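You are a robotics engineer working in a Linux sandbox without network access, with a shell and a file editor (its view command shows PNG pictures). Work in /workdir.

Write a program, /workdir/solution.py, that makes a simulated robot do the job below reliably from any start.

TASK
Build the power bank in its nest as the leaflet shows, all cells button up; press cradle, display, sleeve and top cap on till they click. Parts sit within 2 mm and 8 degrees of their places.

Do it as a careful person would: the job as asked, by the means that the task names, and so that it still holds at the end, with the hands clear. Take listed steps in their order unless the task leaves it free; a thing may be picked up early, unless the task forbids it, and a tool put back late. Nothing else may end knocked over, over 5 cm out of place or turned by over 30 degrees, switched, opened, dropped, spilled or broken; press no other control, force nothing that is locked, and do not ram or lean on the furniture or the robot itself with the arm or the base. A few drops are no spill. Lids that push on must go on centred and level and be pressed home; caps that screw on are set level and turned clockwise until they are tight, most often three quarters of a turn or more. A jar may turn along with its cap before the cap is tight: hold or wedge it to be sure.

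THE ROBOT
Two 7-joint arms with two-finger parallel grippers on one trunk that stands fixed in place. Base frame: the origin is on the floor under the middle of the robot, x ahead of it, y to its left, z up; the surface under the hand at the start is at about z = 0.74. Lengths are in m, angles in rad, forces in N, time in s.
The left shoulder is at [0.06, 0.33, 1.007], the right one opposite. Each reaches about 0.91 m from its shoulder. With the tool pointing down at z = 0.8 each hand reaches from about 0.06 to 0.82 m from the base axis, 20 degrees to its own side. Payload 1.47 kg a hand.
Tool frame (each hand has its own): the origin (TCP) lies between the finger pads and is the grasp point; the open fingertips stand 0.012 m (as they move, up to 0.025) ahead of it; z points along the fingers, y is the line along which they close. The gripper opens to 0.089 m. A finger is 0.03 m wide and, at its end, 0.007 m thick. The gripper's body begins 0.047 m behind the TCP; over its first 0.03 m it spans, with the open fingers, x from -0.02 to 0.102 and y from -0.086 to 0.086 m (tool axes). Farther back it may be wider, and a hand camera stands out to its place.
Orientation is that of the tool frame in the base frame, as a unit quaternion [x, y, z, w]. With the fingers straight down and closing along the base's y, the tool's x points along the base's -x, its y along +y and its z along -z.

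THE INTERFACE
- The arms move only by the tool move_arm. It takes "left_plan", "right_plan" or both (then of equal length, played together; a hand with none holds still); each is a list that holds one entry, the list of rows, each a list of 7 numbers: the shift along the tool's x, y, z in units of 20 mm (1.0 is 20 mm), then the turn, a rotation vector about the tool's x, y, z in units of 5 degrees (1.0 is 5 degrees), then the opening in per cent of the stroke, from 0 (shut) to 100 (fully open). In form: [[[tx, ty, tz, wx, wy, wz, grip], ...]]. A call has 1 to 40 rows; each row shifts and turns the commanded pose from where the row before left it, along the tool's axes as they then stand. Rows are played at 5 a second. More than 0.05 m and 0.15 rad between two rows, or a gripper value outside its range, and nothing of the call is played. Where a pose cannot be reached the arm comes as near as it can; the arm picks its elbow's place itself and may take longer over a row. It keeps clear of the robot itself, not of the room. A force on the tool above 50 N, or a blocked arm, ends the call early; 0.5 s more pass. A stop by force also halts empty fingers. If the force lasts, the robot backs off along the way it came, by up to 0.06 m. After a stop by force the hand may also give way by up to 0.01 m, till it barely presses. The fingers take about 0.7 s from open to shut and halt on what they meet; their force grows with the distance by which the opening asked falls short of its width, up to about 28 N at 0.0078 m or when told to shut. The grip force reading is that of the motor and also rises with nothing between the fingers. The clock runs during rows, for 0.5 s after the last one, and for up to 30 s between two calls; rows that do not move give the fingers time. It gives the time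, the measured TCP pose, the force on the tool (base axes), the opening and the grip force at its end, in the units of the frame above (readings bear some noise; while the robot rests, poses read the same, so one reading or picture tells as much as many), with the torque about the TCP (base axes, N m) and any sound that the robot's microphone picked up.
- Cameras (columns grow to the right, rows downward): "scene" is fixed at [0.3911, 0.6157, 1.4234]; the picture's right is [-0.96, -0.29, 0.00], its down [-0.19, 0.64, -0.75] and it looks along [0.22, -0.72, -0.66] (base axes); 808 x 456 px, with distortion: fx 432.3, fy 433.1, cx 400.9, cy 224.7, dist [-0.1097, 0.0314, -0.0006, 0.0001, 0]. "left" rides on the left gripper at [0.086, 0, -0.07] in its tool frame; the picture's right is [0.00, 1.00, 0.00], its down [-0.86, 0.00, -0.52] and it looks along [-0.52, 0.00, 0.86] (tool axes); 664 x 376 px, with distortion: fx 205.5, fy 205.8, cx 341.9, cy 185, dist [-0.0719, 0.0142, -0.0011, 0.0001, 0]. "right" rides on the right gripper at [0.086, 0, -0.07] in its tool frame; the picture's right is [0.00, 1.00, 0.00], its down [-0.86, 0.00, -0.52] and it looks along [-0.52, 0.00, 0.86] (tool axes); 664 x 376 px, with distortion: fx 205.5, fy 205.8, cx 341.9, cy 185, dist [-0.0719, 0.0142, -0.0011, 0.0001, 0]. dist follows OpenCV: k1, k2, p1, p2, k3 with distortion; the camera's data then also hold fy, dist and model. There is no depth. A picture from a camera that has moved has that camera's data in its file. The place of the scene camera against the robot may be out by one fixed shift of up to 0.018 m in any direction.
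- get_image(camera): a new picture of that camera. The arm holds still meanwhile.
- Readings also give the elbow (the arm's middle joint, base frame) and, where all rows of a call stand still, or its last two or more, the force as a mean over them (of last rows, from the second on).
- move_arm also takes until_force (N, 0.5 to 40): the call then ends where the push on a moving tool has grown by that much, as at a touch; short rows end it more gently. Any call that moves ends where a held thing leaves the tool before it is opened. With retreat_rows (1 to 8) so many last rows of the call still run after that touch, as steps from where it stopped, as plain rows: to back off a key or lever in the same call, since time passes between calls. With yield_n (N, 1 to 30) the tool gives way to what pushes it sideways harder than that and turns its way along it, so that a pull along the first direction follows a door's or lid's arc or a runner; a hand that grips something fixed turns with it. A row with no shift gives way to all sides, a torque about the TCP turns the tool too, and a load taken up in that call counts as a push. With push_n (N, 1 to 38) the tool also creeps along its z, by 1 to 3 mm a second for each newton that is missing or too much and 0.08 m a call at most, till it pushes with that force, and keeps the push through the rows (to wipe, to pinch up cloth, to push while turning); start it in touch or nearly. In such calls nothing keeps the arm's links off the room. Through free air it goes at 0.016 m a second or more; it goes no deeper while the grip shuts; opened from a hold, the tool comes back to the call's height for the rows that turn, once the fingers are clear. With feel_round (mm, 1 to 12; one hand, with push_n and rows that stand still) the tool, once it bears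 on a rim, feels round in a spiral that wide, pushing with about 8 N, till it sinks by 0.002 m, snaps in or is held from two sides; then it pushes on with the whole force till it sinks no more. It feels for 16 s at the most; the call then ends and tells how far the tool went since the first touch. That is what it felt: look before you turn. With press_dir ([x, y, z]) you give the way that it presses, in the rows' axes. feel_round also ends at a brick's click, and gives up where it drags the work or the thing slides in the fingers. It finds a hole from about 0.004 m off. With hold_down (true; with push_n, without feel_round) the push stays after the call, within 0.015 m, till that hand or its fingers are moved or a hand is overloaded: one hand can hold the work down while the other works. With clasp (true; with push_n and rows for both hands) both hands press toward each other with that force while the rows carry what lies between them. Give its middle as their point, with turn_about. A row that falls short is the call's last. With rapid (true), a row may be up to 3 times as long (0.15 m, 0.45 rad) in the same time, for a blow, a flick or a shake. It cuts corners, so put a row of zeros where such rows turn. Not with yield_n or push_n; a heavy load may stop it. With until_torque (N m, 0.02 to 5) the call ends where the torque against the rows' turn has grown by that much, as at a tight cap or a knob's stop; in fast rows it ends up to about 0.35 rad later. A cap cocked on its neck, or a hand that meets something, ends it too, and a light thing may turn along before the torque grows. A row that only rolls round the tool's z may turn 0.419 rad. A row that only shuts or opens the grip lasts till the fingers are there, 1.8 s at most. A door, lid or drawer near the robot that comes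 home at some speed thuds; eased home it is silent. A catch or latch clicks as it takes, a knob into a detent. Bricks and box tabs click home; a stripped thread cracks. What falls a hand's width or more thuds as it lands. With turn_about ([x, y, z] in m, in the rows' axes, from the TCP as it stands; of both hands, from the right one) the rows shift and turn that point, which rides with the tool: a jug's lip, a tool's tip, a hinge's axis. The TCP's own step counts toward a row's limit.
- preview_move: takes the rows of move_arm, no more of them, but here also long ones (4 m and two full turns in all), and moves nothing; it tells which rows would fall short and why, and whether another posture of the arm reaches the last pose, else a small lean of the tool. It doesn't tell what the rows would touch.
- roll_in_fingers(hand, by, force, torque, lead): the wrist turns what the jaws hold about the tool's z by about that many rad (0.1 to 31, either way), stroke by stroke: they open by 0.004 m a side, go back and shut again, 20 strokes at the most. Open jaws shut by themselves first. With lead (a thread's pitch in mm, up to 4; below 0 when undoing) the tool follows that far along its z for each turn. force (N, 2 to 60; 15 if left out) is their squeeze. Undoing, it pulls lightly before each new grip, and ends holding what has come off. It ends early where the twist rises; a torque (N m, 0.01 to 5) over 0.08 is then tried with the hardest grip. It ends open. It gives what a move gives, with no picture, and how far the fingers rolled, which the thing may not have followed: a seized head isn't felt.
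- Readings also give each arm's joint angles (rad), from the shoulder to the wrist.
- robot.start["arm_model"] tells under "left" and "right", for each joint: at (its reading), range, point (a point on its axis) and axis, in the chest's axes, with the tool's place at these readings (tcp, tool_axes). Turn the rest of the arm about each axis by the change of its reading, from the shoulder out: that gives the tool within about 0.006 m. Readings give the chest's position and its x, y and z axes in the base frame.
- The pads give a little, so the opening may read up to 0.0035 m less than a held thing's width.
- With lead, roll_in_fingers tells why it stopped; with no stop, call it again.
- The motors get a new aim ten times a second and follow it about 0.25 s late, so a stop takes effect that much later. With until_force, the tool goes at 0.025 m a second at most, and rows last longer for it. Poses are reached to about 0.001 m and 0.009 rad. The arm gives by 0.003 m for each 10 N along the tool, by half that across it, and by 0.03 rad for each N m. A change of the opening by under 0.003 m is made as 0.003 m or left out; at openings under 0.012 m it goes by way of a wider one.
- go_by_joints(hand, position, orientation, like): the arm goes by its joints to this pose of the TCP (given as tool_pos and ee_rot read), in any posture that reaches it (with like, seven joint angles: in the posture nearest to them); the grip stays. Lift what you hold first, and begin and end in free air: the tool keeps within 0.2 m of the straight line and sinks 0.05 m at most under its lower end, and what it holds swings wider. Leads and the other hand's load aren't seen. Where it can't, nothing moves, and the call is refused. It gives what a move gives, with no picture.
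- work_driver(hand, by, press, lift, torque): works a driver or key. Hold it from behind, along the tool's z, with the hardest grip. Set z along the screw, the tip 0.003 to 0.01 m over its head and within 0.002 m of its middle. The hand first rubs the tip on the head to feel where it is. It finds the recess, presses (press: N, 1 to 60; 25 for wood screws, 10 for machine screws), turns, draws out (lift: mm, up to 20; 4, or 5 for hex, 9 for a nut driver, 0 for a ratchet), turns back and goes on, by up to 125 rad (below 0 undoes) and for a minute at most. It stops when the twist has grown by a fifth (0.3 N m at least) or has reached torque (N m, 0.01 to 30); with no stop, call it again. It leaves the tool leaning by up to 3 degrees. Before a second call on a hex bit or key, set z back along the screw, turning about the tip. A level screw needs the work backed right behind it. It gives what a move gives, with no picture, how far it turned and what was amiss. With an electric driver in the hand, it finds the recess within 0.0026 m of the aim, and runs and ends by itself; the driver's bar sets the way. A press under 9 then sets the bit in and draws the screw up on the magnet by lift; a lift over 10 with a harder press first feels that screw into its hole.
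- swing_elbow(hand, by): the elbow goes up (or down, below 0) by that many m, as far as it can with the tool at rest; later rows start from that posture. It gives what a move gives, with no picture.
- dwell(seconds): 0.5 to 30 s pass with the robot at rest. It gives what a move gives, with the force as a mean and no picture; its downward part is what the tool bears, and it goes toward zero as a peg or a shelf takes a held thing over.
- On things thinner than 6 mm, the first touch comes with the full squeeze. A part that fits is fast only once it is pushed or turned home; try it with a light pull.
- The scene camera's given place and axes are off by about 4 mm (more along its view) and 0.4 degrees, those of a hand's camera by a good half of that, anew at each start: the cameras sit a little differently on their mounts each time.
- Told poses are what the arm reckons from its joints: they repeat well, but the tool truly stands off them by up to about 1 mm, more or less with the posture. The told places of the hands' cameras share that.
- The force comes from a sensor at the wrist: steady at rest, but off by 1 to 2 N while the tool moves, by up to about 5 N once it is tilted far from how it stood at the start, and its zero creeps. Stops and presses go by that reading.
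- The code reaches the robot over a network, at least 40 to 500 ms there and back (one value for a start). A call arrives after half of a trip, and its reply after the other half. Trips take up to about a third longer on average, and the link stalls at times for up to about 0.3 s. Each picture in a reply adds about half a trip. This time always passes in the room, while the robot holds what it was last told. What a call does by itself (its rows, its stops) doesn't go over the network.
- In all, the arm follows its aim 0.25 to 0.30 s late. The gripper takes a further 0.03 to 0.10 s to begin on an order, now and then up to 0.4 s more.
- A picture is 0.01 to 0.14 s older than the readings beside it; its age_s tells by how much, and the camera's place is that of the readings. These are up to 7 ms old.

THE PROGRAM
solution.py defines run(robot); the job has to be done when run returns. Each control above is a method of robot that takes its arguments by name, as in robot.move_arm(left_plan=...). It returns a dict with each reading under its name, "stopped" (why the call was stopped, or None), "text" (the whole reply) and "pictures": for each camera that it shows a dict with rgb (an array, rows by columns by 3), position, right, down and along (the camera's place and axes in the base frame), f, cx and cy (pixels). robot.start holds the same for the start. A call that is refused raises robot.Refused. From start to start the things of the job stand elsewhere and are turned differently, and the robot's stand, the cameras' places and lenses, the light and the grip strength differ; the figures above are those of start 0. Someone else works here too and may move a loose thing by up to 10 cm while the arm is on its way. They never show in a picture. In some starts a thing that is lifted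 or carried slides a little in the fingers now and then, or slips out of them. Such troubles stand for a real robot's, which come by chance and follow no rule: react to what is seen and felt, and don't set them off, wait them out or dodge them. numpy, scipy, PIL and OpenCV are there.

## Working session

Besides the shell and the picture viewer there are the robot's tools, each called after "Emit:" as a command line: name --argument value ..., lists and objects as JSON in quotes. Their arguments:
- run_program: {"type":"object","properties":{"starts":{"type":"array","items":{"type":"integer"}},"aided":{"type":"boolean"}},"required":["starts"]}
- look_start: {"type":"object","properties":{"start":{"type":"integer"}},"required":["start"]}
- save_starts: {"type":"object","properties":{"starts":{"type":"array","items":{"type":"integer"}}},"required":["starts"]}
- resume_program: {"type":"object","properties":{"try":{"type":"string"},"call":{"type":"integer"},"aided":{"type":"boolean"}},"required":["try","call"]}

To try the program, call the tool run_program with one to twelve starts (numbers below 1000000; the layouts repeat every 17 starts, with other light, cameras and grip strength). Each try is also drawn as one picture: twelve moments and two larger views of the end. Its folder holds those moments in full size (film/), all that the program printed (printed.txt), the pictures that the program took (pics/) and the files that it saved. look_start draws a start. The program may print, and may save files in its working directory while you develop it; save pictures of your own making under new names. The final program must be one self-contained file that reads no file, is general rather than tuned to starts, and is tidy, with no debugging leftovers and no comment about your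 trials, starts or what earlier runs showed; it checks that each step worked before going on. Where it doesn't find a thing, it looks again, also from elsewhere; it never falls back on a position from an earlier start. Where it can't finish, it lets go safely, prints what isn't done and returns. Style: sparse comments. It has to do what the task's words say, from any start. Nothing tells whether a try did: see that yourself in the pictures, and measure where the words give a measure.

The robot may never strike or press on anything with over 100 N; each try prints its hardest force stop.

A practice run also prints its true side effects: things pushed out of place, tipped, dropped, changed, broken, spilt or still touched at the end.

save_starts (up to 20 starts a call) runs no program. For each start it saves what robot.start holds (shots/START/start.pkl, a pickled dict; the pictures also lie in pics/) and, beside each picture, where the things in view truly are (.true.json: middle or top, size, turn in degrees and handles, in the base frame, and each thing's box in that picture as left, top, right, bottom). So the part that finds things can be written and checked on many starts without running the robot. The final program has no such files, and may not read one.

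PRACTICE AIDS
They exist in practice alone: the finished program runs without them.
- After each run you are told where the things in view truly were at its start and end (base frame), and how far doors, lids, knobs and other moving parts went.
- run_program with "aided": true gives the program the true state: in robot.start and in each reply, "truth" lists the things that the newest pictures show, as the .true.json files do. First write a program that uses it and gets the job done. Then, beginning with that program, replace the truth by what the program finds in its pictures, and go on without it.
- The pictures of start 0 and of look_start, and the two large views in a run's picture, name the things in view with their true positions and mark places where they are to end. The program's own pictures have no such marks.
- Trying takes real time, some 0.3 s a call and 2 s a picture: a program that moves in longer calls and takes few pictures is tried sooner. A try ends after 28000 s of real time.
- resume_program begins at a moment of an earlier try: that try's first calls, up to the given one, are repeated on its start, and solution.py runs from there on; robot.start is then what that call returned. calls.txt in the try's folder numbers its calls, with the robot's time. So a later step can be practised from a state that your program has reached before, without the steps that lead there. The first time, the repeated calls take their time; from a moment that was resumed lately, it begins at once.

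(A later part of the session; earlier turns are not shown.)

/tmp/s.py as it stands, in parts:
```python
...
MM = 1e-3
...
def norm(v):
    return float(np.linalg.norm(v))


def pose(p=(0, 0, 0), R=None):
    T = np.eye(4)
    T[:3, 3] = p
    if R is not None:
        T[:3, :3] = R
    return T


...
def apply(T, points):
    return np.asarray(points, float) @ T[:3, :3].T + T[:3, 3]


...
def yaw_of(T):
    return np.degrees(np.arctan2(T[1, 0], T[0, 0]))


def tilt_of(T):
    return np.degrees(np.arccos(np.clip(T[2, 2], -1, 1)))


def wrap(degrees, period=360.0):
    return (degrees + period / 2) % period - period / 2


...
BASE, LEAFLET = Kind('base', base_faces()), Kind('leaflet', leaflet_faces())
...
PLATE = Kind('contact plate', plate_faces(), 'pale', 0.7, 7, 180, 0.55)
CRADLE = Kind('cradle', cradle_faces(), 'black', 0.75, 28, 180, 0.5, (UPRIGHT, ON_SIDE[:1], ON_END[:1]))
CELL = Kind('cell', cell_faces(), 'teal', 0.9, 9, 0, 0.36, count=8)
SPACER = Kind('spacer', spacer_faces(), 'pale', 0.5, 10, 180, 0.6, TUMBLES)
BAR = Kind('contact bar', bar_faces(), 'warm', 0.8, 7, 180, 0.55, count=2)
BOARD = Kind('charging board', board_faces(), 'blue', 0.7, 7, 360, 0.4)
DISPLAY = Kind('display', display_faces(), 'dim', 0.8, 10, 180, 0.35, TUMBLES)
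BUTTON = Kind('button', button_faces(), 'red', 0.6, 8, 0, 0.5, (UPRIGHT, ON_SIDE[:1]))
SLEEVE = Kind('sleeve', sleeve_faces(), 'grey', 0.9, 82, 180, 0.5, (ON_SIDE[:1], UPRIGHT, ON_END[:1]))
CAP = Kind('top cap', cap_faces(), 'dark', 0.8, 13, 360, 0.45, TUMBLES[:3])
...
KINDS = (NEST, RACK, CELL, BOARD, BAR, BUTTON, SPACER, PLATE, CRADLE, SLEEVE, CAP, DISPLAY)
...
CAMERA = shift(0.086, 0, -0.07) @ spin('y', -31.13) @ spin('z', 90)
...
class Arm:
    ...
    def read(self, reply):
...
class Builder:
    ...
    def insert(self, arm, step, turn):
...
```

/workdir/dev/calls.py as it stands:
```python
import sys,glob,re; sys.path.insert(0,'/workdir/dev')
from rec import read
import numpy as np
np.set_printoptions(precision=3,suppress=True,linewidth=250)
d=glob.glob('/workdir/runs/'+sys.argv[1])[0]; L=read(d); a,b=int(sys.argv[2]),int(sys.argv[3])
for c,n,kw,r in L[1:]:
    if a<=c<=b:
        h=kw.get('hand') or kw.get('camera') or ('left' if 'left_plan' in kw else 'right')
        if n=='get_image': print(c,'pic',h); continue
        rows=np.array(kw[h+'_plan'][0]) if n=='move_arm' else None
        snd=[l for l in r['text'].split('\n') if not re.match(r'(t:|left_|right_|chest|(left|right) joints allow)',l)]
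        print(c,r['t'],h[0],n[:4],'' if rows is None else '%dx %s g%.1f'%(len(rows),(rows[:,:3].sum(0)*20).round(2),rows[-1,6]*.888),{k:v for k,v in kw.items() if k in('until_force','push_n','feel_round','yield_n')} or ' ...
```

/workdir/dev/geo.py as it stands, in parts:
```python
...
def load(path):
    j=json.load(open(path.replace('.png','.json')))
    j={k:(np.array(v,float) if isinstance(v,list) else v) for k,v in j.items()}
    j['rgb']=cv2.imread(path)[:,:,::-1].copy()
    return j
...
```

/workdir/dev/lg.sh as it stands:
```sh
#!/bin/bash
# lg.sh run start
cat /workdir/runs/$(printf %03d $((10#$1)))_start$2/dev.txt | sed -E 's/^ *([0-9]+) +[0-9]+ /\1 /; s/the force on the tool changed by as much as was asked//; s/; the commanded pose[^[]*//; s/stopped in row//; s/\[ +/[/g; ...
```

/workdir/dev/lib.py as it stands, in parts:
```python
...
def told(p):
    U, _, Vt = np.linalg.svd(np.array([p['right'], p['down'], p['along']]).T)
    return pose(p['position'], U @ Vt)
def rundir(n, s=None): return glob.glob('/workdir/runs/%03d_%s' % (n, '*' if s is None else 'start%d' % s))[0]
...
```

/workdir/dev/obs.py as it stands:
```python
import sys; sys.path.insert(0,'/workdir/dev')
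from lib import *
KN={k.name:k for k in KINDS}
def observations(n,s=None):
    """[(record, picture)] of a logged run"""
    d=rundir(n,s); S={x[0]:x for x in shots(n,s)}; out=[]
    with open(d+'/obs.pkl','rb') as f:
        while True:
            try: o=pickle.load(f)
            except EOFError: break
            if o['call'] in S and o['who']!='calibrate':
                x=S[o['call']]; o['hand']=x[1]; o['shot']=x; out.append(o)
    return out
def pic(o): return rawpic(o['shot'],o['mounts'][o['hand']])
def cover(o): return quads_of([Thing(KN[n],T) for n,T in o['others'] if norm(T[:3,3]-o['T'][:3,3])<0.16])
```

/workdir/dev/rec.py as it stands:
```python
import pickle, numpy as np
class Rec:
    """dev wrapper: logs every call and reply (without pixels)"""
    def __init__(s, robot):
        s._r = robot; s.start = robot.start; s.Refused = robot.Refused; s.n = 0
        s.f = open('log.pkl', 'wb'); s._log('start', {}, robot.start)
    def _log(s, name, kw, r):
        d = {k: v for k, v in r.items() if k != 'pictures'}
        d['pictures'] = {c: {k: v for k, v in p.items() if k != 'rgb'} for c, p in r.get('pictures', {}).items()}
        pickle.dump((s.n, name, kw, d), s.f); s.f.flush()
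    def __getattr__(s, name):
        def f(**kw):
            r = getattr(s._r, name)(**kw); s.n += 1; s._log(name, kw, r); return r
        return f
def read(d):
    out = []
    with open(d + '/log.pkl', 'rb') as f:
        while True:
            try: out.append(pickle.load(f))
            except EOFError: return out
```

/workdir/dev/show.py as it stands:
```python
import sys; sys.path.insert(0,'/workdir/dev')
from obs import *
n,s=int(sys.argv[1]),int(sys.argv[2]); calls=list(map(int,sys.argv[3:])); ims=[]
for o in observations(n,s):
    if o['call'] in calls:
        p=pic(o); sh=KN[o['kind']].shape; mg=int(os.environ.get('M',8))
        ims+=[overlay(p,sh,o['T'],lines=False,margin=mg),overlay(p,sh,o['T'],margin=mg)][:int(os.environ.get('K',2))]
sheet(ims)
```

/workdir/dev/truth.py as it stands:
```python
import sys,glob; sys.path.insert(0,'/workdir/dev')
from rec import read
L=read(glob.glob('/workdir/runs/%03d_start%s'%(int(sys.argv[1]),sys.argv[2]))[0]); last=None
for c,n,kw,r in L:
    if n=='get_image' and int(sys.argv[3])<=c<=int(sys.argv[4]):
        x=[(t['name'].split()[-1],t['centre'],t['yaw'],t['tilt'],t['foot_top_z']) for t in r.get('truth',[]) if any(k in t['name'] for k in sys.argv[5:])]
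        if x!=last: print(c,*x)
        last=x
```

```bash
cd /workdir && grep -n "PLATE: \|BAR: \|BOARD: " dev/src_v1/g_plan.py; grep -h "grasp\|gripped\|nest" runs/011_start*/dev.txt runs/014*/dev.txt | grep -B3 -A1 " 38$" | cut -c1-120 | head -30; W=130 dev/lg.sh 15 9 | grep -v "found\|track\|in hand cell\|sight cell" | sed -n '1,22p;/STEP 10/,$p'
```

```text
10:    PLATE: [(np.eye(4), 39, -1.5, 1.8, 38.4, 3.3)],
14:    BAR: [(np.eye(4), 7, 1, 7.5, 2.1, 4.8)],
15:    BOARD: [(np.eye(4), 38, -2.5, 1.7, 36.8, 4.2)],
34 nest right [569.95 -34.73 746.53] -90.01
42 nest left [570.16 -34.76 746.08] -90.13
42 == STEP 0 contact plate cpu 29
42 grasp left direct 3.9 [-0. -0. 15.1] 0 79
45 sight contact plate 0.77 [-0.15 0.25 0.01 -0. -0. -0.16] [495.02 95.13 755.84] 0.0 1
48 gripped 79.0 [-0.02 -0.11] [-0.32 0.14 -0.11] [-0.1 -0.6 0.2]
50 TROUBLE the contact plate slipped out of the fingers
76 == STEP 0 contact plate cpu 44
76 grasp left direct 4.3 [20. 0. 23.43] 0 38
81 sight contact plate 0.68 [-0.19 -0. -0.11 -0. -0. -0.16] [511.94 48.97 755.72] 0.0 1
84 gripped 0.0 [0.05 0.51] [1.12 1.63 -3.09] [-1.1 -1.8 5.5]
85 TROUBLE the contact plate was missed
112 == STEP 0 contact plate cpu 60
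112 grasp left direct 1.7 [4. 0. 23.43] 0 38
117 sight contact plate 0.59 [-0.52 -0.12 -0.18 -0. 0. 0.25] [503.3 37.5 755.66] 0.0 1
120 gripped 0.0 [-0.01 0.01] [-0.32 -0.54 0.51] [-0.4 -0.4 -0.1]
121 TROUBLE the contact plate was missed
148 == STEP 0 contact plate cpu 74
148 grasp left direct 2.1 [-0. 0. 24.53] 0 38
153 sight contact plate 0.67 [0.16 0.09 0.07 -0. 0. -0.62] [500.37 32.18 747.9] 0.0 1
156 gripped 38.4 [0.42 0.01] [-0.61 -0.17 -0.29] [-0.2 -0.4 -0.1]
160 in hand contact plate 0.47 [-1.67 0.02 -0.11 -0.27 0.92 -0.03] SLID 0.62 [-1.1 -0.03 -2.3 -0.18 3.5 -0.11]
313 == STEP 10 spacer cpu 84
313 grasp left direct 1.1 [-0. 0. 26.02] 0 42
318 sight spacer 0.85 [-0.62 -0.12 -0.16 -0. 0. -0.06] [654.19 77.01 755.77] 0.0 1
320 gripped 52.7 [0.23 -6.3] [0.23 -0.68 -6.3] [-1.6 -0.8 2.2]
321 TROUBLE the spacer was missed
348 == STEP 10 spacer cpu 91
348 grasp left direct 1.0 [-0. 0. 26.02] 0 42
353 sight spacer 0.86 [-0.16 0.18 -0.08 -0. 0. -0.1] [678.63 129.96 755.85] 0.0 1
356 gripped 42.5 [-0.04 -0.1] [-0.16 0.1 0.1] [-0.5 -0.8 0.6]
360 in hand spacer 0.67 [-0.12 -0.02 0.04 -0.43 0.2 0.05]
362 in hand spacer 0.66 [-0.05 -0. 0.03 -0.09 -0.04 0.02]
363 lower [0.36 -0.21 0.13] [-0.6 -0.7 1.1]
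365 inspect spacer 0.56 [0.07 0.34 0.12 -0.23 -0.46 0.12]
365 == STEP 11 contact bar cpu 92
365 grasp left direct 1.7 [-0. 0. 28.64] 0 2
368 sight contact bar 0.89 [0.54 0.05 0.01 0. 0. -0.06] [530.28 220.47 757.89] 0.0 1
371 gripped 1.9 [0.27 0.02] [0.17 -0.02 -0.08] [-0.4 -0.6 0.8]
375 in hand contact bar 0.61 [0.35 0.08 0. -0.16 -0. 0.06] SLID 0.68 [2.68 0.09 -3.26 -0.45 3.82 0.23]
377 in hand contact bar 0.55 [0.41 0.13 0.01 -0.09 -0.08 0.1] SLID 0.63 [3.73 0.17 -2.82 -0.4 5.4 0.26]
378 lower [0.33 -0.02 11.02] [-0.8 -0.7 1.1]
379 FEEL [0.93 -1.72 10.62] [-0.6 0.5 3.9] 
382 in hand contact bar 0.64 [-0.33 -0.19 0. -0.24 0.06 -0.17]
384 in hand contact bar 0.4 [-0.15 0.08 -0.01 0.04 0.11 0.05] SLID 0.53 [5.32 0.18 -4.32 0.36 5.58 0.86]
385 lower [-0.1 0.03 15.81] [-0.8 -0.7 0.2]
386 FEEL [1.5 -1.87 14.21] [-0.5 0. 4.1] 
387 lower [-1.4 0. 14.11] [-0.8 -0.5 1.2]
388 FEEL [-2.7 -0.6 13.71] [-0.7 -1. 3.6] 
391 in hand contact bar 0.55 [-0.02 -0.23 0.01 -0.61 -0.09 -0.19] SLID 0.72 [-5.64 -0.25 3.38 -1.11 -6.1 -0.81]
393 in hand contact bar 0.56 [0.68 -0.01 0.02 0.03 -0.36 0.04] SLID 0.6 [1.67 -0.04 -1.82 0.26 -1.2 0.06]
394 lower [-0.03 0.79 13.52] [-0.8 -0.6 0.3]
395 FEEL [2.97 2.79 11.62] [-2.4 -2. 4.] 
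396 lower [0.4 0.9 12.02] [-1.7 -1.4 1.4]
397 FEEL [-0.5 1.2 11.42] [-0.9 -0.6 3.5] 
400 in hand contact bar 0.53 [-0.36 0.03 -0. -0.07 0.13 -0.] SLID 0.61 [-3.7 0.08 2.24 0.08 -4.18 -0.06]
402 in hand contact bar 0.45 [-0.22 0.09 -0.01 -0.03 0.12 0.07] SLID 0.6 [-0.52 0.09 -0.86 0.12 1.03 0.3]
403 lower [0.21 -0.38 10.58] [-0.6 -0.4 0.7]
404 FEEL [-0.29 -2.28 9.38] [-0.7 0.6 3.4] 
405 TROUBLE the contact bar does not go in
409 in hand contact bar 0.69 [-0.1 -0.14 0.01 -0.09 -0.06 -0.15]
411 set down [-0.96 -0.83 -9.51] [-0.6 -0.6 0.5]
438 == STEP 11 contact bar cpu 100
438 grasp left direct 1.6 [-0. 0. 28.64] 0 2
443 sight contact bar 0.84 [0.13 0.21 0.01 0. 0. -0.21] [581.97 103.58 749.89] 0.0 1
446 gripped 1.9 [-0.21 0.12] [-0.04 -0.35 0.02] [-0.9 -0.7 0.3]
450 in hand contact bar 0.63 [0.17 -0.03 -0.01 0.06 0.05 -0.01] SLID 0.68 [2.37 0.01 -3.25 -0.08 3.74 0.01]
452 in hand contact bar 0.7 [-0.03 0.13 -0.02 0.03 0.13 0.11]
453 lower [0.65 0.07 11.25] [-0.7 -0.6 0.8]
454 FEEL [1.05 1.97 7.75] [-1.6 -1.9 4.4] 
455 lower [-0.4 1.1 8.15] [-1.1 -1. 1.2]
456 FEEL [0.2 0.3 7.95] [-0.7 -0.2 3.2] 
459 in hand contact bar 0.68 [0.13 -0.11 0.01 0.05 -0.1 -0.11]
461 in hand contact bar 0.66 [0.08 0.04 0. -0.07 -0.04 0.04]
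462 lower [0.43 -0.3 8.23] [-1. -0.4 0.8]
463 FEEL [-0.27 -0.9 7.13] [-0.9 -0.6 4.2] 
466 in hand contact bar 0.66 [0.14 -0.04 0.01 0.02 -0.11 -0.06]
468 in hand contact bar 0.7 [-0.36 0.06 -0.01 -0.02 0.14 0.05]
469 lower [0.47 0.52 7.64] [-1. -0.6 0.9]
470 FEEL [-3.33 -3.28 2.84] [-0.2 -0.3 4.] 
471 lower [0.1 0.6 2.64] [-0.8 -0.4 1.1]
472 FEEL [-0.2 -0.5 2.34] [-0.2 -0.1 3.] 
475 in hand contact bar 0.6 [0.62 -0.02 0.01 0.08 -0.17 -0.02] SLID 0.64 [2.74 -0. -2.13 0.17 2.97 0.03]
477 in hand contact bar 0.64 [0.49 -0.06 0.01 -0.13 -0.19 -0.11]
478 lower [-0.11 -0.66 10.86] [-1.2 -0.7 1.1]
479 FEEL [-3.81 -1.96 6.86] [-0.8 -0.3 3.8] 
480 lower [-0.2 0.7 6.66] [-0.8 -0.3 1.6]
481 FEEL [0. 0.6 6.36] [-1. -0.2 3.6] 
482 TROUBLE the contact bar does not go in
486 in hand contact bar 0.67 [0.01 0.09 -0. 0.05 0.01 0.08] SLID 0.74 [-3.29 0.02 0.13 0.18 0.37 0.22]
488 set down [-0.36 -0.52 -5.74] [-1.2 -0.4 0.5]
515 == STEP 11 contact bar cpu 109
515 grasp left direct 1.6 [-0. 0. 28.64] 0 2
520 sight contact bar 0.86 [0.22 0.22 0. 0. 0. -0.16] [583.44 102.34 749.88] 0.0 1
523 gripped 1.9 [0.06 0.42] [0.01 -0.31 0.32] [-1. -0.6 0.2]
527 in hand contact bar 0.61 [0.25 -0. -0. -0.01 0.02 0.02] SLID 0.66 [2.46 0.02 -3.26 -0.26 3.5 0.07]
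529 in hand contact bar 0.7 [0.06 0.06 -0.01 0. 0.04 0.05]
530 lower [0.49 0.03 11.15] [-1. -0.4 0.6]
531 FEEL [-1.21 0.33 7.95] [-1.1 -1.7 3.7] 
532 lower [0.6 0.8 8.05] [-1.1 -0.7 0.9]
533 FEEL [-0.6 0.9 7.95] [-0.9 -0.2 4.5] 
536 in hand contact bar 0.66 [0.28 -0.15 0.02 0.09 -0.17 -0.15]
538 in hand contact bar 0.64 [0.02 0.02 0. -0.07 -0.03 0.]
539 lower [0.15 0.45 8.41] [-1.2 0. 0.9]
540 FEEL [2.05 -0.55 7.61] [-1.5 0.3 4.6] 
543 in hand contact bar 0.66 [0.06 0.06 0.01 -0.03 -0.07 0.02]
545 in hand contact bar 0.73 [-0.36 0.03 -0.01 0.06 0.12 0.04]
546 lower [-0.06 0.46 8.13] [-1. -0.3 0.9]
547 FEEL [-1.46 -0.24 7.43] [0. -0.2 3.6] 
550 in hand contact bar 0.68 [-0.01 -0.12 0. 0.03 -0.05 -0.12]
552 in hand contact bar 0.63 [0. 0.02 0. -0.04 -0.03 0.04] SLID 0.7 [-1.51 0.01 0.14 0.08 -4.8 0.21]
553 lower [-0.28 -0.88 3.32] [-0.6 0.2 0.2]
554 FEEL [-1.08 2.42 1.22] [-0.4 -2. 3.8] 
556 inspect contact bar 0.53 [0.11 -0.22 0.5 -0.85 0.02 -0.26]
556 == STEP 12 contact bar cpu 111
556 grasp left direct 1.7 [-0. 0. 28.64] 0 2
559 sight contact bar 0.88 [-0.12 0.3 -0.01 0. 0. -0.17] [485.12 220.03 757.88] 0.0 1
562 gripped 1.9 [-0.27 0.12] [-0.07 -0.28 0.02] [-0.5 0. 0.3]
566 in hand contact bar 0.63 [0.15 0.01 -0.01 -0.02 0.06 0.] SLID 0.69 [2.41 0.07 -3.59 -0.26 3.22 0.05]
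568 in hand contact bar 0.67 [-0.11 0.08 -0.02 -0.08 0.16 0.06]
569 lower [0.23 -0.07 11.71] [-0.7 0.2 0.1]
570 FEEL [-1.27 1.43 8.31] [-0.3 -1.1 3.6] 
571 lower [-0.1 0.8 8.41] [-0.8 -0.2 0.6]
572 FEEL [0.5 0.1 8.41] [-0.5 0.6 3.6] 
575 in hand contact bar 0.67 [0.39 -0.08 0.02 0.02 -0.26 -0.05]
577 in hand contact bar 0.68 [-0.07 -0.04 0. 0.03 -0.03 -0.04] SLID 0.72 [-1.27 -0.02 0.16 0.05 -3.98 -0.11]
578 lower [-0.03 -0.22 9.75] [-0.6 0.1 0.1]
579 FEEL [3.77 1.18 3.25] [-0.6 0.1 1.2] : it sank and bears again, or is held from
580 lower [0.2 -0.2 3.35] [-0.6 0.1 0.6]
581 FEEL [-1.4 -0.8 3.55] [0. -0.5 4.5] 
584 in hand contact bar 0.66 [-0.4 -0.05 -0.03 0.07 0.21 -0.04]
586 in hand contact bar 0.66 [0.1 0.01 -0.01 -0.01 0.06 -0.01]
587 lower [-0.17 1.2 10.88] [-0.8 0. 0.6]
588 FEEL [2.83 -2.8 3.88] [-1.1 0. 1.3] : it sank and bears again, or is held from
589 lower [0.6 -0.6 3.88] [-1.2 0.1 1.4]
590 FEEL [0.6 -2. 1.18] [-1.5 1.7 3.6] 
592 inspect contact bar 0.61 [0.17 0.16 0.11 0.25 -0.04 0.19]
592 == STEP 13 charging board cpu 113
592 grasp left direct 1.0 [-0. 0. 21.77] 0 37
595 sight charging board 0.47 [0.73 -0.17 -0.01 -0. -0. 0.52] [600.26 220.24 759.98] 0.0 1
598 gripped 36.9 [-0.06 0.16] [-0.06 -0.04 0.06] [-0.6 -0.3 0.5]
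602 in hand charging board 0.41 [0.44 -0.1 0.04 -0.23 0.08 0.06]
604 in hand charging board 0.45 [0.03 0.05 -0.01 -0.2 0.26 0.1]
605 lower [0.25 -0.23 0.17] [-0.6 -0.1 0.9]
607 inspect charging board 0.37 [0.55 -0.18 1.2 0.92 -2.09 0.01]
607 == STEP 14 display cpu 114
607 grasp left direct 2.7 [0. 0.27 30.98] 15 24
612 sight display 0.66 [1.19 1.22 0.3 0.75 -0.6 0.03] [566.04 313.35 748.79] 19.4 2
615 gripped 23.9 [-0.35 0.06] [-0.49 0.02 -0.08] [-0.4 0. 0.3]
619 in hand display 0.88 [0.21 -0.06 -0.01 0.57 -0.96 -0.06]
621 in hand display 0.86 [-0.12 0.04 0.04 0.08 -0.35 0.01]
622 lower [0.69 -0.67 1.75] [-0.6 0.1 1.1]
623 push [569.3 -41.1 4.15] 8.8 [-0.6 -0.6 5.6] 0 
624 push [569.2 -41.1 3.95] 8.4 [-0.6 0. 10.] 0 
625 >>> heard: snap
625 push [569.3 -41. 3.05] 8.6 [-0.6 0.8 13.6] 1 
627 == STEP 15 button cpu 115
627 grasp right direct 1.4 [-5.66 5.66 28.81] 0 9
632 sight button 0.76 [-0.46 0.22 0. -0. -0. -0.] [657.27 0.08 751.13] 0.0 1
635 gripped 8.7 [-0.29 0.5] [-0.19 -0.23 0.5] [0.7 0.2 -0.1]
639 in hand button 0.46 [-0.04 -0.01 -0. 0.01 0.01 -0.]
641 in hand button 0.44 [-0.02 -0.01 -0. 0.01 -0.01 -0.]
642 lower [0.31 0.27 -0.3] [0.7 0.5 -0.1]
644 inspect button 0.73 [-0.46 -0.18 -0.26 0.08 -0.84 0.]
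644 == STEP 16 sleeve cpu 119
644 grasp right STAGE 43.0 [42.9 8.34 95.99] 45 2
650 sight sleeve 0.78 [-3.07 -0.1 0.07 -0. 0.75 -0.] [506.54 -148.89 769.18] 90.0 2
653 gripped 1.9 [0.38 0.55] [0.44 0.1 0.47] [0.9 0.5 -0.3]
657 in hand sleeve 0.53 [-0.22 -0.31 0.43 -0.6 0.01 0.01]
659 set down [0.62 -0.19 0.49] [0.7 0.5 0.4]
660 == STEP 16 sleeve cpu 121
660 grasp right direct 0.8 [-0. 0. 85.05] 0 47
663 sight sleeve 0.55 [0.41 1.58 -0.26 -0. 0. -0.63] [498.01 -179.98 786.82] 0.0 1
666 gripped 46.8 [0.18 -0.06] [0.07 -0.11 -0.06] [0.7 0.6 -0.3]
668 in hand sleeve 0.58 [-0.08 -0.05 0.01 -0.08 0.4 -0.25]
670 in hand sleeve 0.65 [-0.01 0.07 -0.02 -0.26 0.18 -0.06]
671 lower [-0.07 -0.42 1.31] [0.5 0.1 0.3]
672 push [571. -35.1 3.91] 0.4 [1.1 0.3 4.5] 0 
673 push [571.1 -35. 3.81] 0.5 [0.7 0.1 8.9] 0 
674 push [571.2 -34.9 3.81] 0.3 [-0.2 -0.6 13.9] 0 
675 >>> heard: snap
675 push [570.7 -35.3 2.71] 0.4 [-1.2 -1.3 18.8] 1 
677 == STEP 17 top cap cpu 122
677 grasp right direct 1.1 [-0. 0. 29.05] 6 47
682 sight top cap 0.65 [0.3 0.37 0.75 0.11 0.75 0.14] [535.49 -389.43 751.6] 6.3 2
685 gripped 46.8 [-0.34 0.2] [-0.36 -0.2 0.2] [0.6 0.3 -0.1]
689 in hand top cap 0.63 [0.05 -0.04 0.19 -0.05 0.22 0.02]
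691 in hand top cap 0.61 [-0.25 -0.03 0.2 0.13 -0.12 -0.12]
692 lower [0.18 -0.08 4.67] [0.3 0.2 0.4]
693 FEEL [-0.82 -1.88 2.57] [0.8 1.5 0.3] ): it sank and bears again, or is held fro
694 push [570.9 -35.8 5.07] 0.7 [-0.5 1.9 5.3] 0 
695 push [570.7 -35.8 4.97] 0.5 [0.8 1.8 8.5] 0 
696 push [570.7 -35.8 4.77] 0.5 [0.2 1.2 13.8] 0 
697 push [570.9 -35.8 4.57] 0.6 [-0.6 0.3 18.7] 0 
698 >>> heard: snap
698 push [570.7 -35.5 3.87] 0.4 [0. 1.6 22.3] 1 
702 END cpu 124grep: runs/014*/dev.txt: No such file or directory
```

View /workdir/runs/015_start9/film.png

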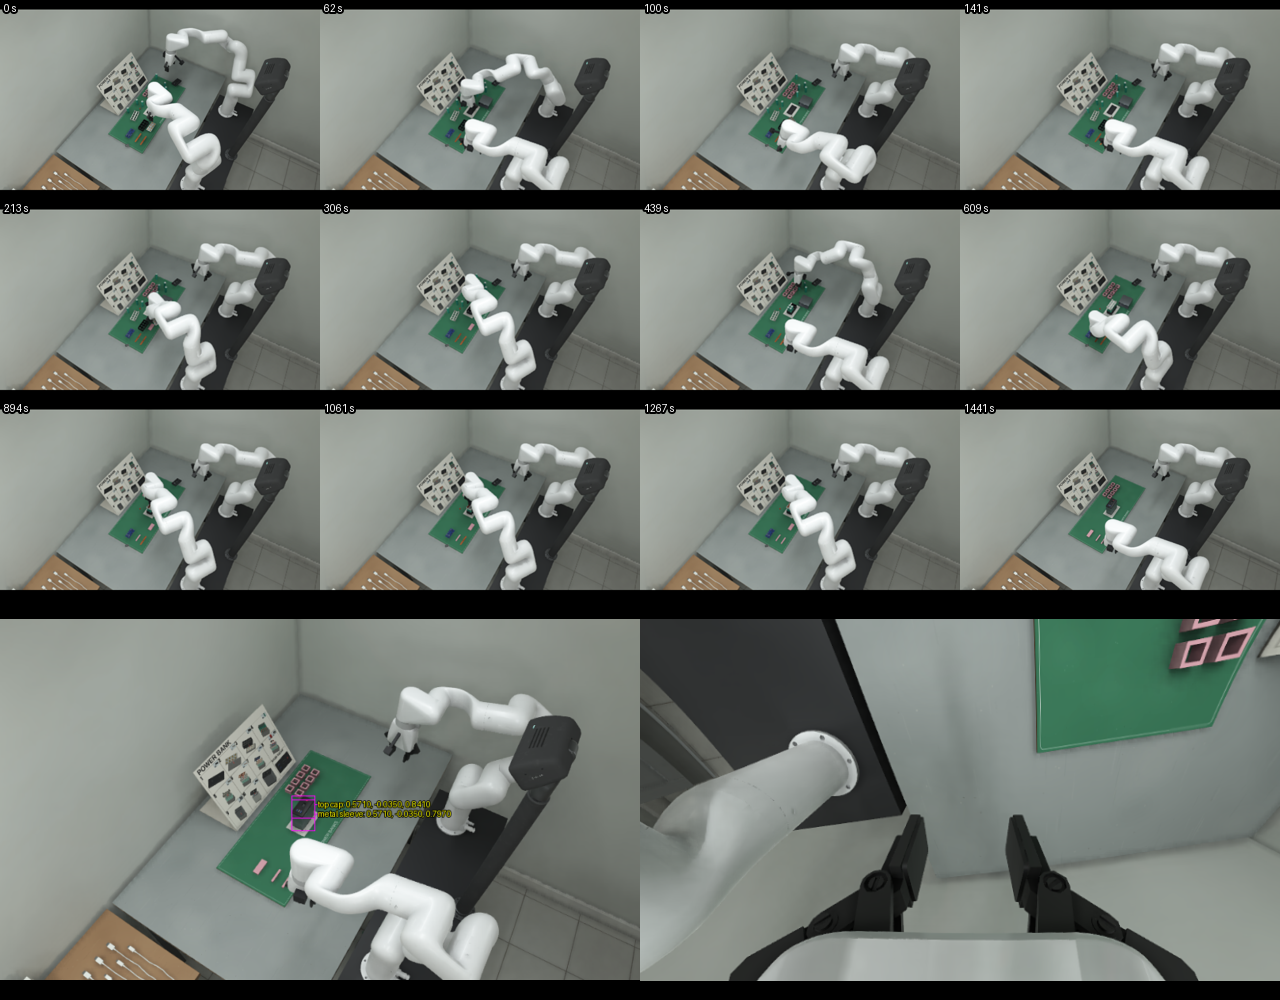

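```bash
cd /workdir && python3 dev/truth.py 15 9 366 412 bar | cut -c1-220; python3 dev/show.py 15 9 375 377 382 384; python3 dev/calls.py 015_start9 46 51;  python3 dev/calls.py 015_start0 46 52
```

```text
368 ('bar', [0.485, 0.22, 0.758], -90.0, 0, [0.754, 0.762]) ('bar', [0.53, 0.22, 0.758], -90.0, 0, [0.754, 0.762])
375 ('bar', [0.485, 0.22, 0.758], -90.0, 0, [0.754, 0.762]) ('bar', [0.58, 0.024, 0.877], -90.0, 2, [0.873, 0.882])
377 ('bar', [0.485, 0.22, 0.758], -90.0, 0, [0.754, 0.762]) ('bar', [0.58, -0.033, 0.84], -90.0, 4, [0.833, 0.846])
382 ('bar', [0.485, 0.22, 0.758], -90.0, 0, [0.754, 0.762]) ('bar', [0.577, 0.017, 0.885], -88.0, 8, [0.875, 0.894])
384 ('bar', [0.485, 0.22, 0.758], -90.0, 0, [0.754, 0.762]) ('bar', [0.58, -0.029, 0.836], -88.0, 8, [0.827, 0.846])
391 ('bar', [0.485, 0.22, 0.758], -90.0, 0, [0.754, 0.762]) ('bar', [0.577, 0.011, 0.89], -87.0, 9, [0.88, 0.9])
393 ('bar', [0.485, 0.22, 0.758], -90.0, 0, [0.754, 0.762]) ('bar', [0.579, -0.028, 0.835], -88.0, 7, [0.827, 0.843])
400 ('bar', [0.485, 0.22, 0.758], -90.0, 0, [0.754, 0.762]) ('bar', [0.576, 0.018, 0.886], -88.0, 10, [0.875, 0.896])
402 ('bar', [0.485, 0.22, 0.758], -90.0, 0, [0.754, 0.762]) ('bar', [0.58, -0.031, 0.837], -88.0, 6, [0.829, 0.845])
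409 ('bar', [0.485, 0.22, 0.758], -90.0, 0, [0.754, 0.762]) ('bar', [0.583, 0.102, 0.857], -28.0, 8, [0.848, 0.867])
46 89.9 l move 6x [53.72  0.11 79.07] g88.8  [495.4  94.8 776.8] [-0.2, -0.4, 0.3] w88.7  
47 90.9 l move 2x [0.   0.   7.41] g88.8 {'until_force': 5} [495.   95.  769.3] [-0.2, -0.5, 0.1] w88.7  
48 92.3 l move 2x [0. 0. 0.] g0.0  [494.7  95.  769.3] [-0.1, -0.6, 0.2] w79.0  
49 93.5 l move 3x [  0.     0.   -86.47] g0.0  [495.   95.4 855.5] [-0.1, -0.5, -0.4] w79.0  
50 94.7 l go_b   [509.3  40.6 856.2] [-0.7, -3.1, -0.3] w16.7  stopped (left hand): the held thing left the tool; the commanded pose is now the measured one
51 97.2 l go_b   [420.7 299.1 919.9] [-0.2, -0.7, 0.1] w0.0  
46 103.2 l move 6x [53.94 -0.51 68.39] g49.4  [544.9  94.8 787.1] [0.0, -0.3, 0.5] w48.9  
47 104.6 l move 3x [0.   0.   9.75] g49.4 {'until_force': 5} [545.   94.8 776.7] [-0.1, -0.4, 0.2] w48.9  
48 106.0 l move 2x [0. 0. 0.] g0.0  [545.1  94.7 777.1] [0.2, -0.3, 0.2] w38.4  
49 108.5 l move 8x [ 75.6  -74.72 -78.15] g0.0  [619.8  19.5 854.8] [-0.1, -0.3, -0.2] w38.4  
50 pic left
51 111.0 l move 6x [55.34 -0.96 69.42] g0.0  [620.2 -35.9 808.9] [0.1, -0.1, 0.2] w0.0  stopped in row 6 (left hand): the held thing left the tool; the commanded pose is now the measured one
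52 112.4 l move 2x [  0.07   0.33 -46.51] g0.0  [619.8 -35.7 855.9] [0.1, -0.2, 0.1] w0.0  
```

View /tmp/a.png

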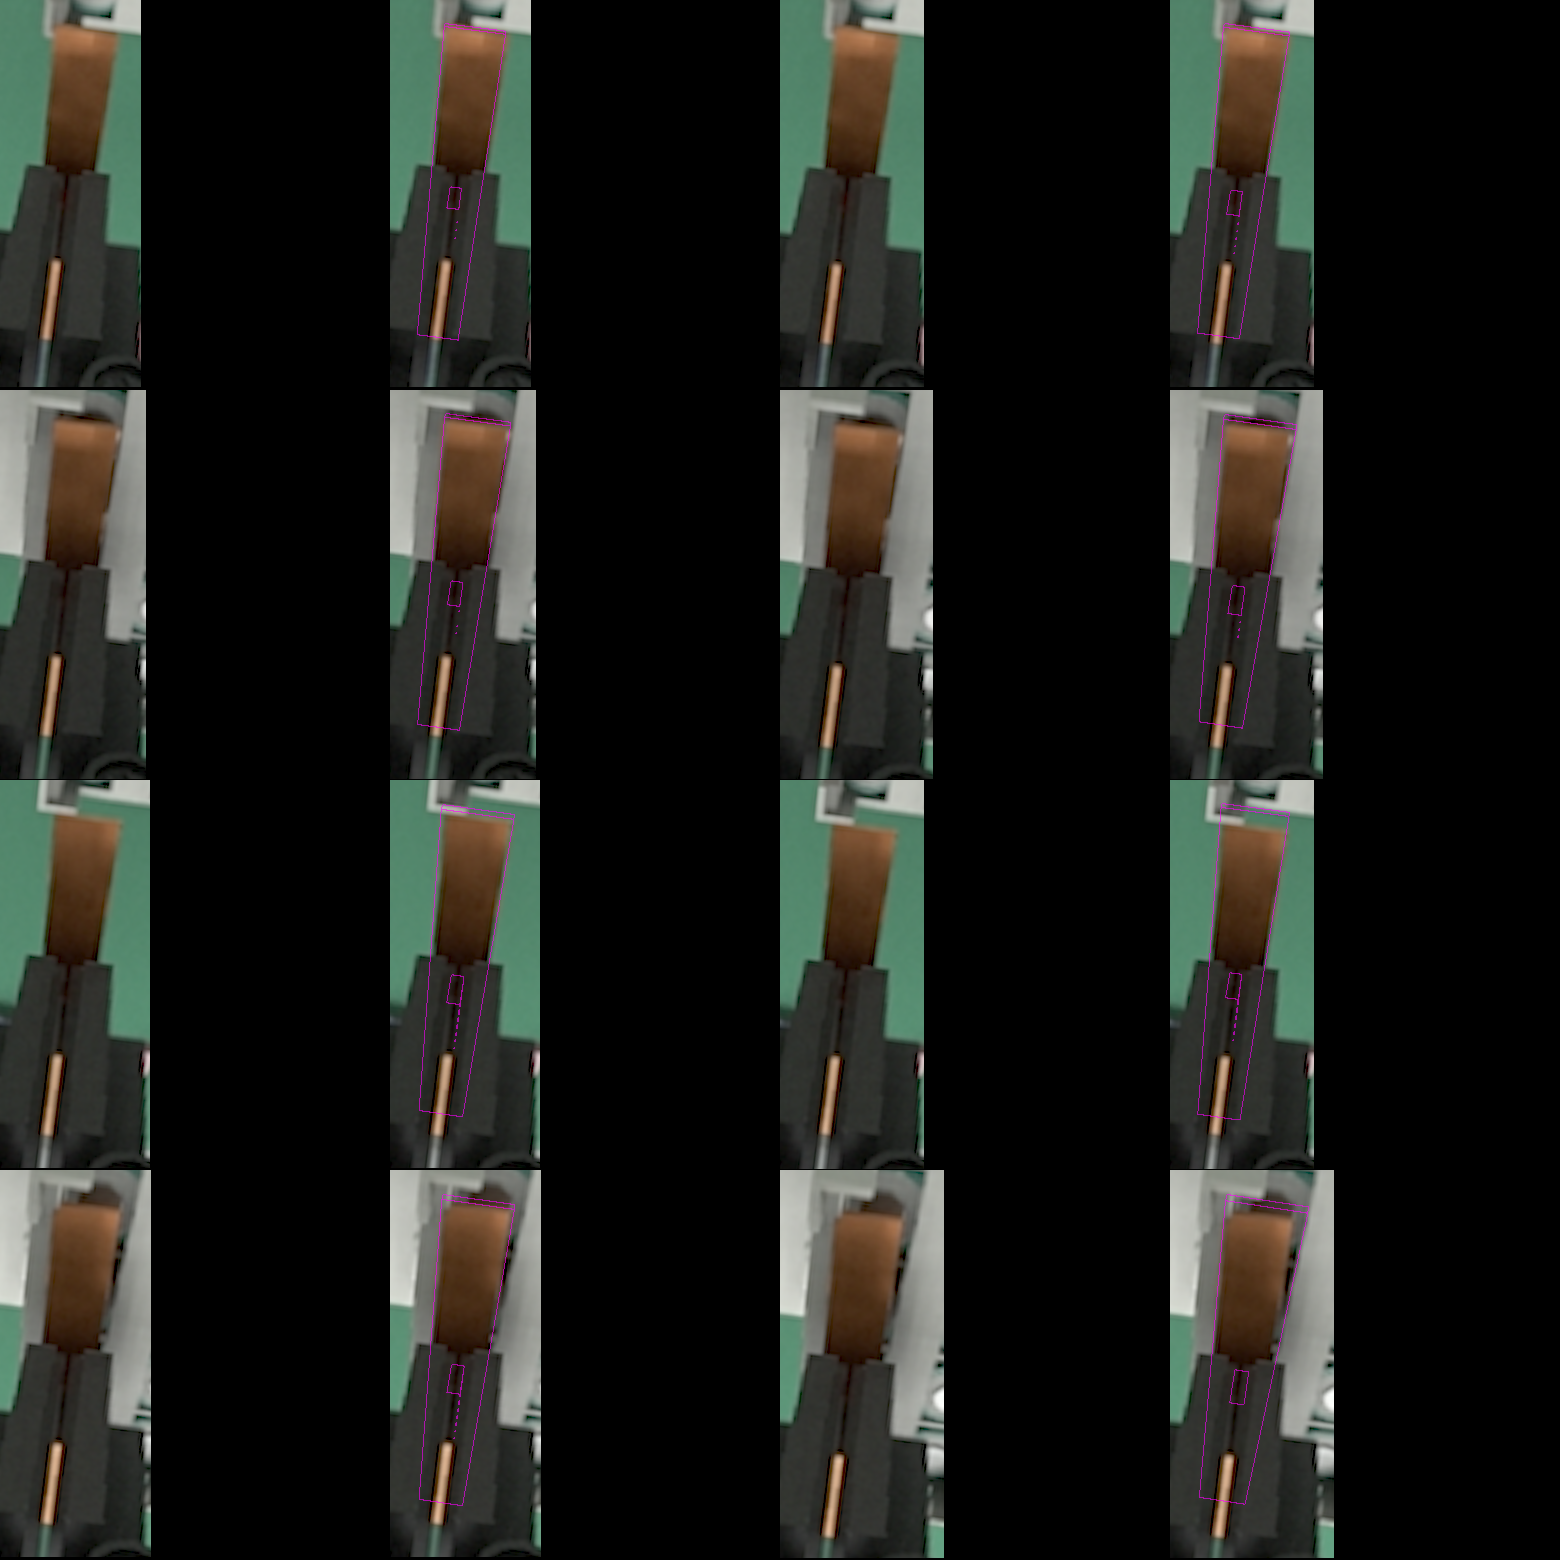

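```bash
cd /workdir && cat > dev/slips.py <<'E'
import sys; sys.path.insert(0,'/workdir/dev')
from lib import *
KN={k.name:k for k in (*KINDS,BASE)}
NM={'contact plate':PLATE,'lithium cell':CELL,'cell spacer':SPACER,'contact bar':BAR,'charging board':BOARD,'power button cap':BUTTON,'cell cradle':CRADLE,'charge display':DISPLAY,'metal sleeve':SLEEVE,'top cap':CAP}
def rawobs(d):
    out=[]
    if not os.path.exists(d+'/obs.pkl'): return out
    with open(d+'/obs.pkl','rb') as f:
        while True:
            try: out.append(pickle.load(f))
            except EOFError: return out
def toolof(r,h): return pose(r[h+'_tool_pos'],Rotation.from_quat(r[h+'_ee_rot']).as_matrix())
def held_cases(n,s):
    d=rundir(n,s); L={c:(nm,kw,r) for c,nm,kw,r in read(d)}; last=None; seen=set(); held=None; grip=-1
    for o in rawobs(d):
        if o['who']!='check_load' or o['call'] in seen: continue
        c=o['call']; seen.add(c); h=L[c][1]['camera']; k=KN[o['kind']]
        j=max(i for i in L if i<c and h+'_tool_pos' in L[i][2]); tool=toolof(L[j][2],h)
        tool=pose(tool[:3,3],told(L[c][2]['pictures'][h])[:3,:3]@CAMERA[:3,:3].T)
        g=max([i for i in L if i<c and L[i][0]=='move_arm' and h+'_plan' in L[i][1] and L[i][1][h+'_plan'][0][-1][6]>0],default=0)
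        first=g!=grip
        if first: grip=g; held=inv(tool)@o['T0']
        touched=any('until_force' in L[i][1] for i in range(g+2,c) if i in L)
        T0=tool@held; mid=apply(T0,k.shape.middle)
        t=[t for t in L[c][2].get('truth',[]) if NM.get(t['name']) is k and norm(t['centre']-mid)<.03]
        t=min(t,key=lambda t:norm(t['centre']-mid)) if t else None
        yield dict(o=o,call=c,kind=k,hand=h,tool=tool,T0=T0,t=t,touched=touched,first=first,d=None if t is None else tool[:3,:3].T@(t['centre']-mid)/MM,w=L[j][2][h+'_opening'])
if __name__=='__main__':
  for s in sys.argv[2:]:
    print('==',s); n=0
    for x in held_cases(int(sys.argv[1]),int(s)):
        t,k=x['t'],x['kind']; n+=1
        if t and not x['touched']:
            dy=wrap(t['yaw']-yaw_of(x['T0']),180) if k.period else 0; dt=t['tilt']-tilt_of(x['T0'])
            if norm(x['d'])>1.8 or abs(dt)>1.2 or abs(dy)>1.2 or k is BAR: print(x['call'],k.name,'true',x['d'].round(1),'tilt',t['tilt'],tilt_of(x['T0']).round(1),'dyaw',round(dy,1))
    print(n)
E
python3 dev/slips.py 15 0 1 2 6 7 9; python3 dev/slips.py 11 0 1 5 6;
```

```text
== 0
1
== 1
68 cradle true [0.2 0.6 4.7] tilt 0 0.2 dyaw 0.1
173 cell true [-1.9 -0.3 -1.4] tilt 1 0.2 dyaw 0
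175 cell true [-1.7 -0.8 -0.1] tilt 3 2.8 dyaw 0
275 contact bar true [ 0.1 -0.4 -0.4] tilt 1 0.2 dyaw -0.4
277 contact bar true [ 0.5  0.4 -0.6] tilt 4 3.6 dyaw -0.3
293 contact bar true [-0.3  0.3 -1.4] tilt 1 0.2 dyaw -0.1
295 contact bar true [-0.5  0.7  0.3] tilt 4 4.0 dyaw -0.3
309 charging board true [1.4 0.2 0.2] tilt 3 0.1 dyaw -0.2
28
== 2
101 cell true [-0.  -1.   2.1] tilt 0 0.4 dyaw 0
148 cell true [-0.5 -0.4  2.9] tilt 0 0.5 dyaw 0
230 contact bar true [ 0.6 -0.7  0.3] tilt 1 0.2 dyaw -0.4
232 contact bar true [0.4 0.6 0.4] tilt 2 1.8 dyaw -0.0
248 contact bar true [ 0.3 -0.1 -0.1] tilt 1 0.0 dyaw -0.1
250 contact bar true [ 0.5 -0.1 -0.3] tilt 0 0.2 dyaw -0.1
321 contact bar true [-0.3  0.3 -0.4] tilt 2 0.1 dyaw -0.3
323 contact bar true [ 0.5  0.1 -0.7] tilt 4 5.0 dyaw 0.2
395 contact bar true [ 0.3 -0.3 -0.7] tilt 0 0.2 dyaw -0.3
397 contact bar true [-0.3  0.3  0.8] tilt 2 2.3 dyaw 0.5
466 contact bar true [ 0.5 -0.4 -0.4] tilt 0 0.0 dyaw 0.3
468 contact bar true [ 0.4  0.1 -0.3] tilt 4 4.0 dyaw 0.2
543 contact bar true [-0.2 -0.4 -0.4] tilt 0 0.1 dyaw 0.1
545 contact bar true [ 0.2  0.4 -0.3] tilt 6 5.6 dyaw 0.2
618 contact bar true [ 0.8  0.3 -0.4] tilt 1 0.1 dyaw 0.1
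620 contact bar true [ 0.  -0.3 -0.8] tilt 5 5.4 dyaw -0.0
78
== 6
126 contact plate true [-0.9  0.6  0. ] tilt 2 0.3 dyaw 0.1
128 contact plate true [-1.6  0.   1.2] tilt 1 1.3 dyaw 0.1
2
== 7
103 cradle true [ 1.9  0.  -1. ] tilt 0 0.1 dyaw -0.3
187 cell true [-1.8  0.3  0.7] tilt 1 0.1 dyaw 0
249 spacer true [ 1.7  0.1 -0.5] tilt 0 0.2 dyaw -0.2
251 spacer true [ 1.8  0.4 -0. ] tilt 0 0.2 dyaw -0.2
264 contact bar true [ 1.4  0.2 -0.7] tilt 0 0.1 dyaw -0.3
266 contact bar true [ 0.9  0.9 -0.6] tilt 0 0.1 dyaw -0.3
337 contact bar true [ 0.8  0.  -0.3] tilt 1 0.1 dyaw -0.5
339 contact bar true [0.7 0.6 0.4] tilt 2 1.5 dyaw -0.1
355 contact bar true [ 1.  -0.1 -0.7] tilt 3 0.0 dyaw -0.2
357 contact bar true [ 1.2 -0.1 -0.2] tilt 5 4.2 dyaw 0.2
43
== 9
160 contact plate true [-0.9  0.3 -2. ] tilt 4 0.2 dyaw -0.1
162 contact plate true [-1.2  0.2 -1.9] tilt 0 3.5 dyaw 0.3
375 contact bar true [0.7 0.2 0.3] tilt 2 0.1 dyaw -0.2
377 contact bar true [0.2 1.2 0. ] tilt 4 3.7 dyaw -0.4
450 contact bar true [-0.2  0.5 -0.5] tilt 0 0.1 dyaw 0.1
452 contact bar true [-0.1  0.9  1. ] tilt 4 3.8 dyaw 0.1
527 contact bar true [ 0.   0.6 -0.5] tilt 1 0.1 dyaw 0.2
529 contact bar true [ 0.2 -0.5  0.4] tilt 4 3.4 dyaw -0.4
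566 contact bar true [-0.1  0.5  0.5] tilt 1 0.1 dyaw 0.0
568 contact bar true [ 0.2  0.6 -0.2] tilt 3 3.2 dyaw -0.4
619 display true [ 0.1 -0.3  0.2] tilt 2 0.2 dyaw -0.9
65
== 0
27
== 1
325 contact bar true [ 0.5 -0.2 -0.9] tilt 1 0.2 dyaw -0.2
328 contact bar true [-0.  -0.1 -0.5] tilt 1 0.2 dyaw -0.2
348 contact bar true [-0.  -0.1 -0.8] tilt 2 0.3 dyaw 0.1
351 contact bar true [ 0.6  0.3 -0.7] tilt 2 0.2 dyaw 0.1
395 display true [-0.1  0.5 -0.8] tilt 3 0.3 dyaw -0.7
398 display true [-0.1 -0.2 -1.3] tilt 2 0.4 dyaw 0.2
45
== 5
75 cradle true [ 1.7  0.7 -0.4] tilt 0 0.1 dyaw -0.0
329 contact bar true [ 1.2  1.1 -0.5] tilt 0 0.2 dyaw 0.0
332 contact bar true [ 0.4 -0.3 -0.2] tilt 0 0.0 dyaw 0.0
353 contact bar true [ 1.1  0.2 -1.3] tilt 1 0.1 dyaw 0.3
356 contact bar true [ 0.9 -0.6 -0.6] tilt 1 0.0 dyaw 0.2
42
== 6
77 cradle true [0.6 1.6 2.5] tilt 0 0.1 dyaw -0.0
115 cell true [-1.4 -0.1  1.2] tilt 0 0.2 dyaw 0
118 cell true [-1.6  0.2  2. ] tilt 0 0.2 dyaw 0
144 cell true [-0.5  1.2  1.3] tilt 1 0.2 dyaw 0
188 cell true [-1.5 -1.4  1.3] tilt 1 0.2 dyaw 0
191 cell true [-1.8 -0.8  2.3] tilt 1 0.1 dyaw 0
211 cell true [0.1 1.5 0.3] tilt 5 0.1 dyaw 0
214 cell true [-0.8  2.  -0.7] tilt 4 0.1 dyaw 0
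236 cell true [-0.7  0.3  1.6] tilt 0 0.2 dyaw 0
239 cell true [-1.2 -0.1  1.4] tilt 0 0.2 dyaw 0
260 cell true [-1.3  1.1  0.6] tilt 0 0.2 dyaw 0
283 cell true [-3.   0.7  2.1] tilt 0 0.1 dyaw 0
286 cell true [-1.6  0.2  1.4] tilt 0 0.2 dyaw 0
30
```

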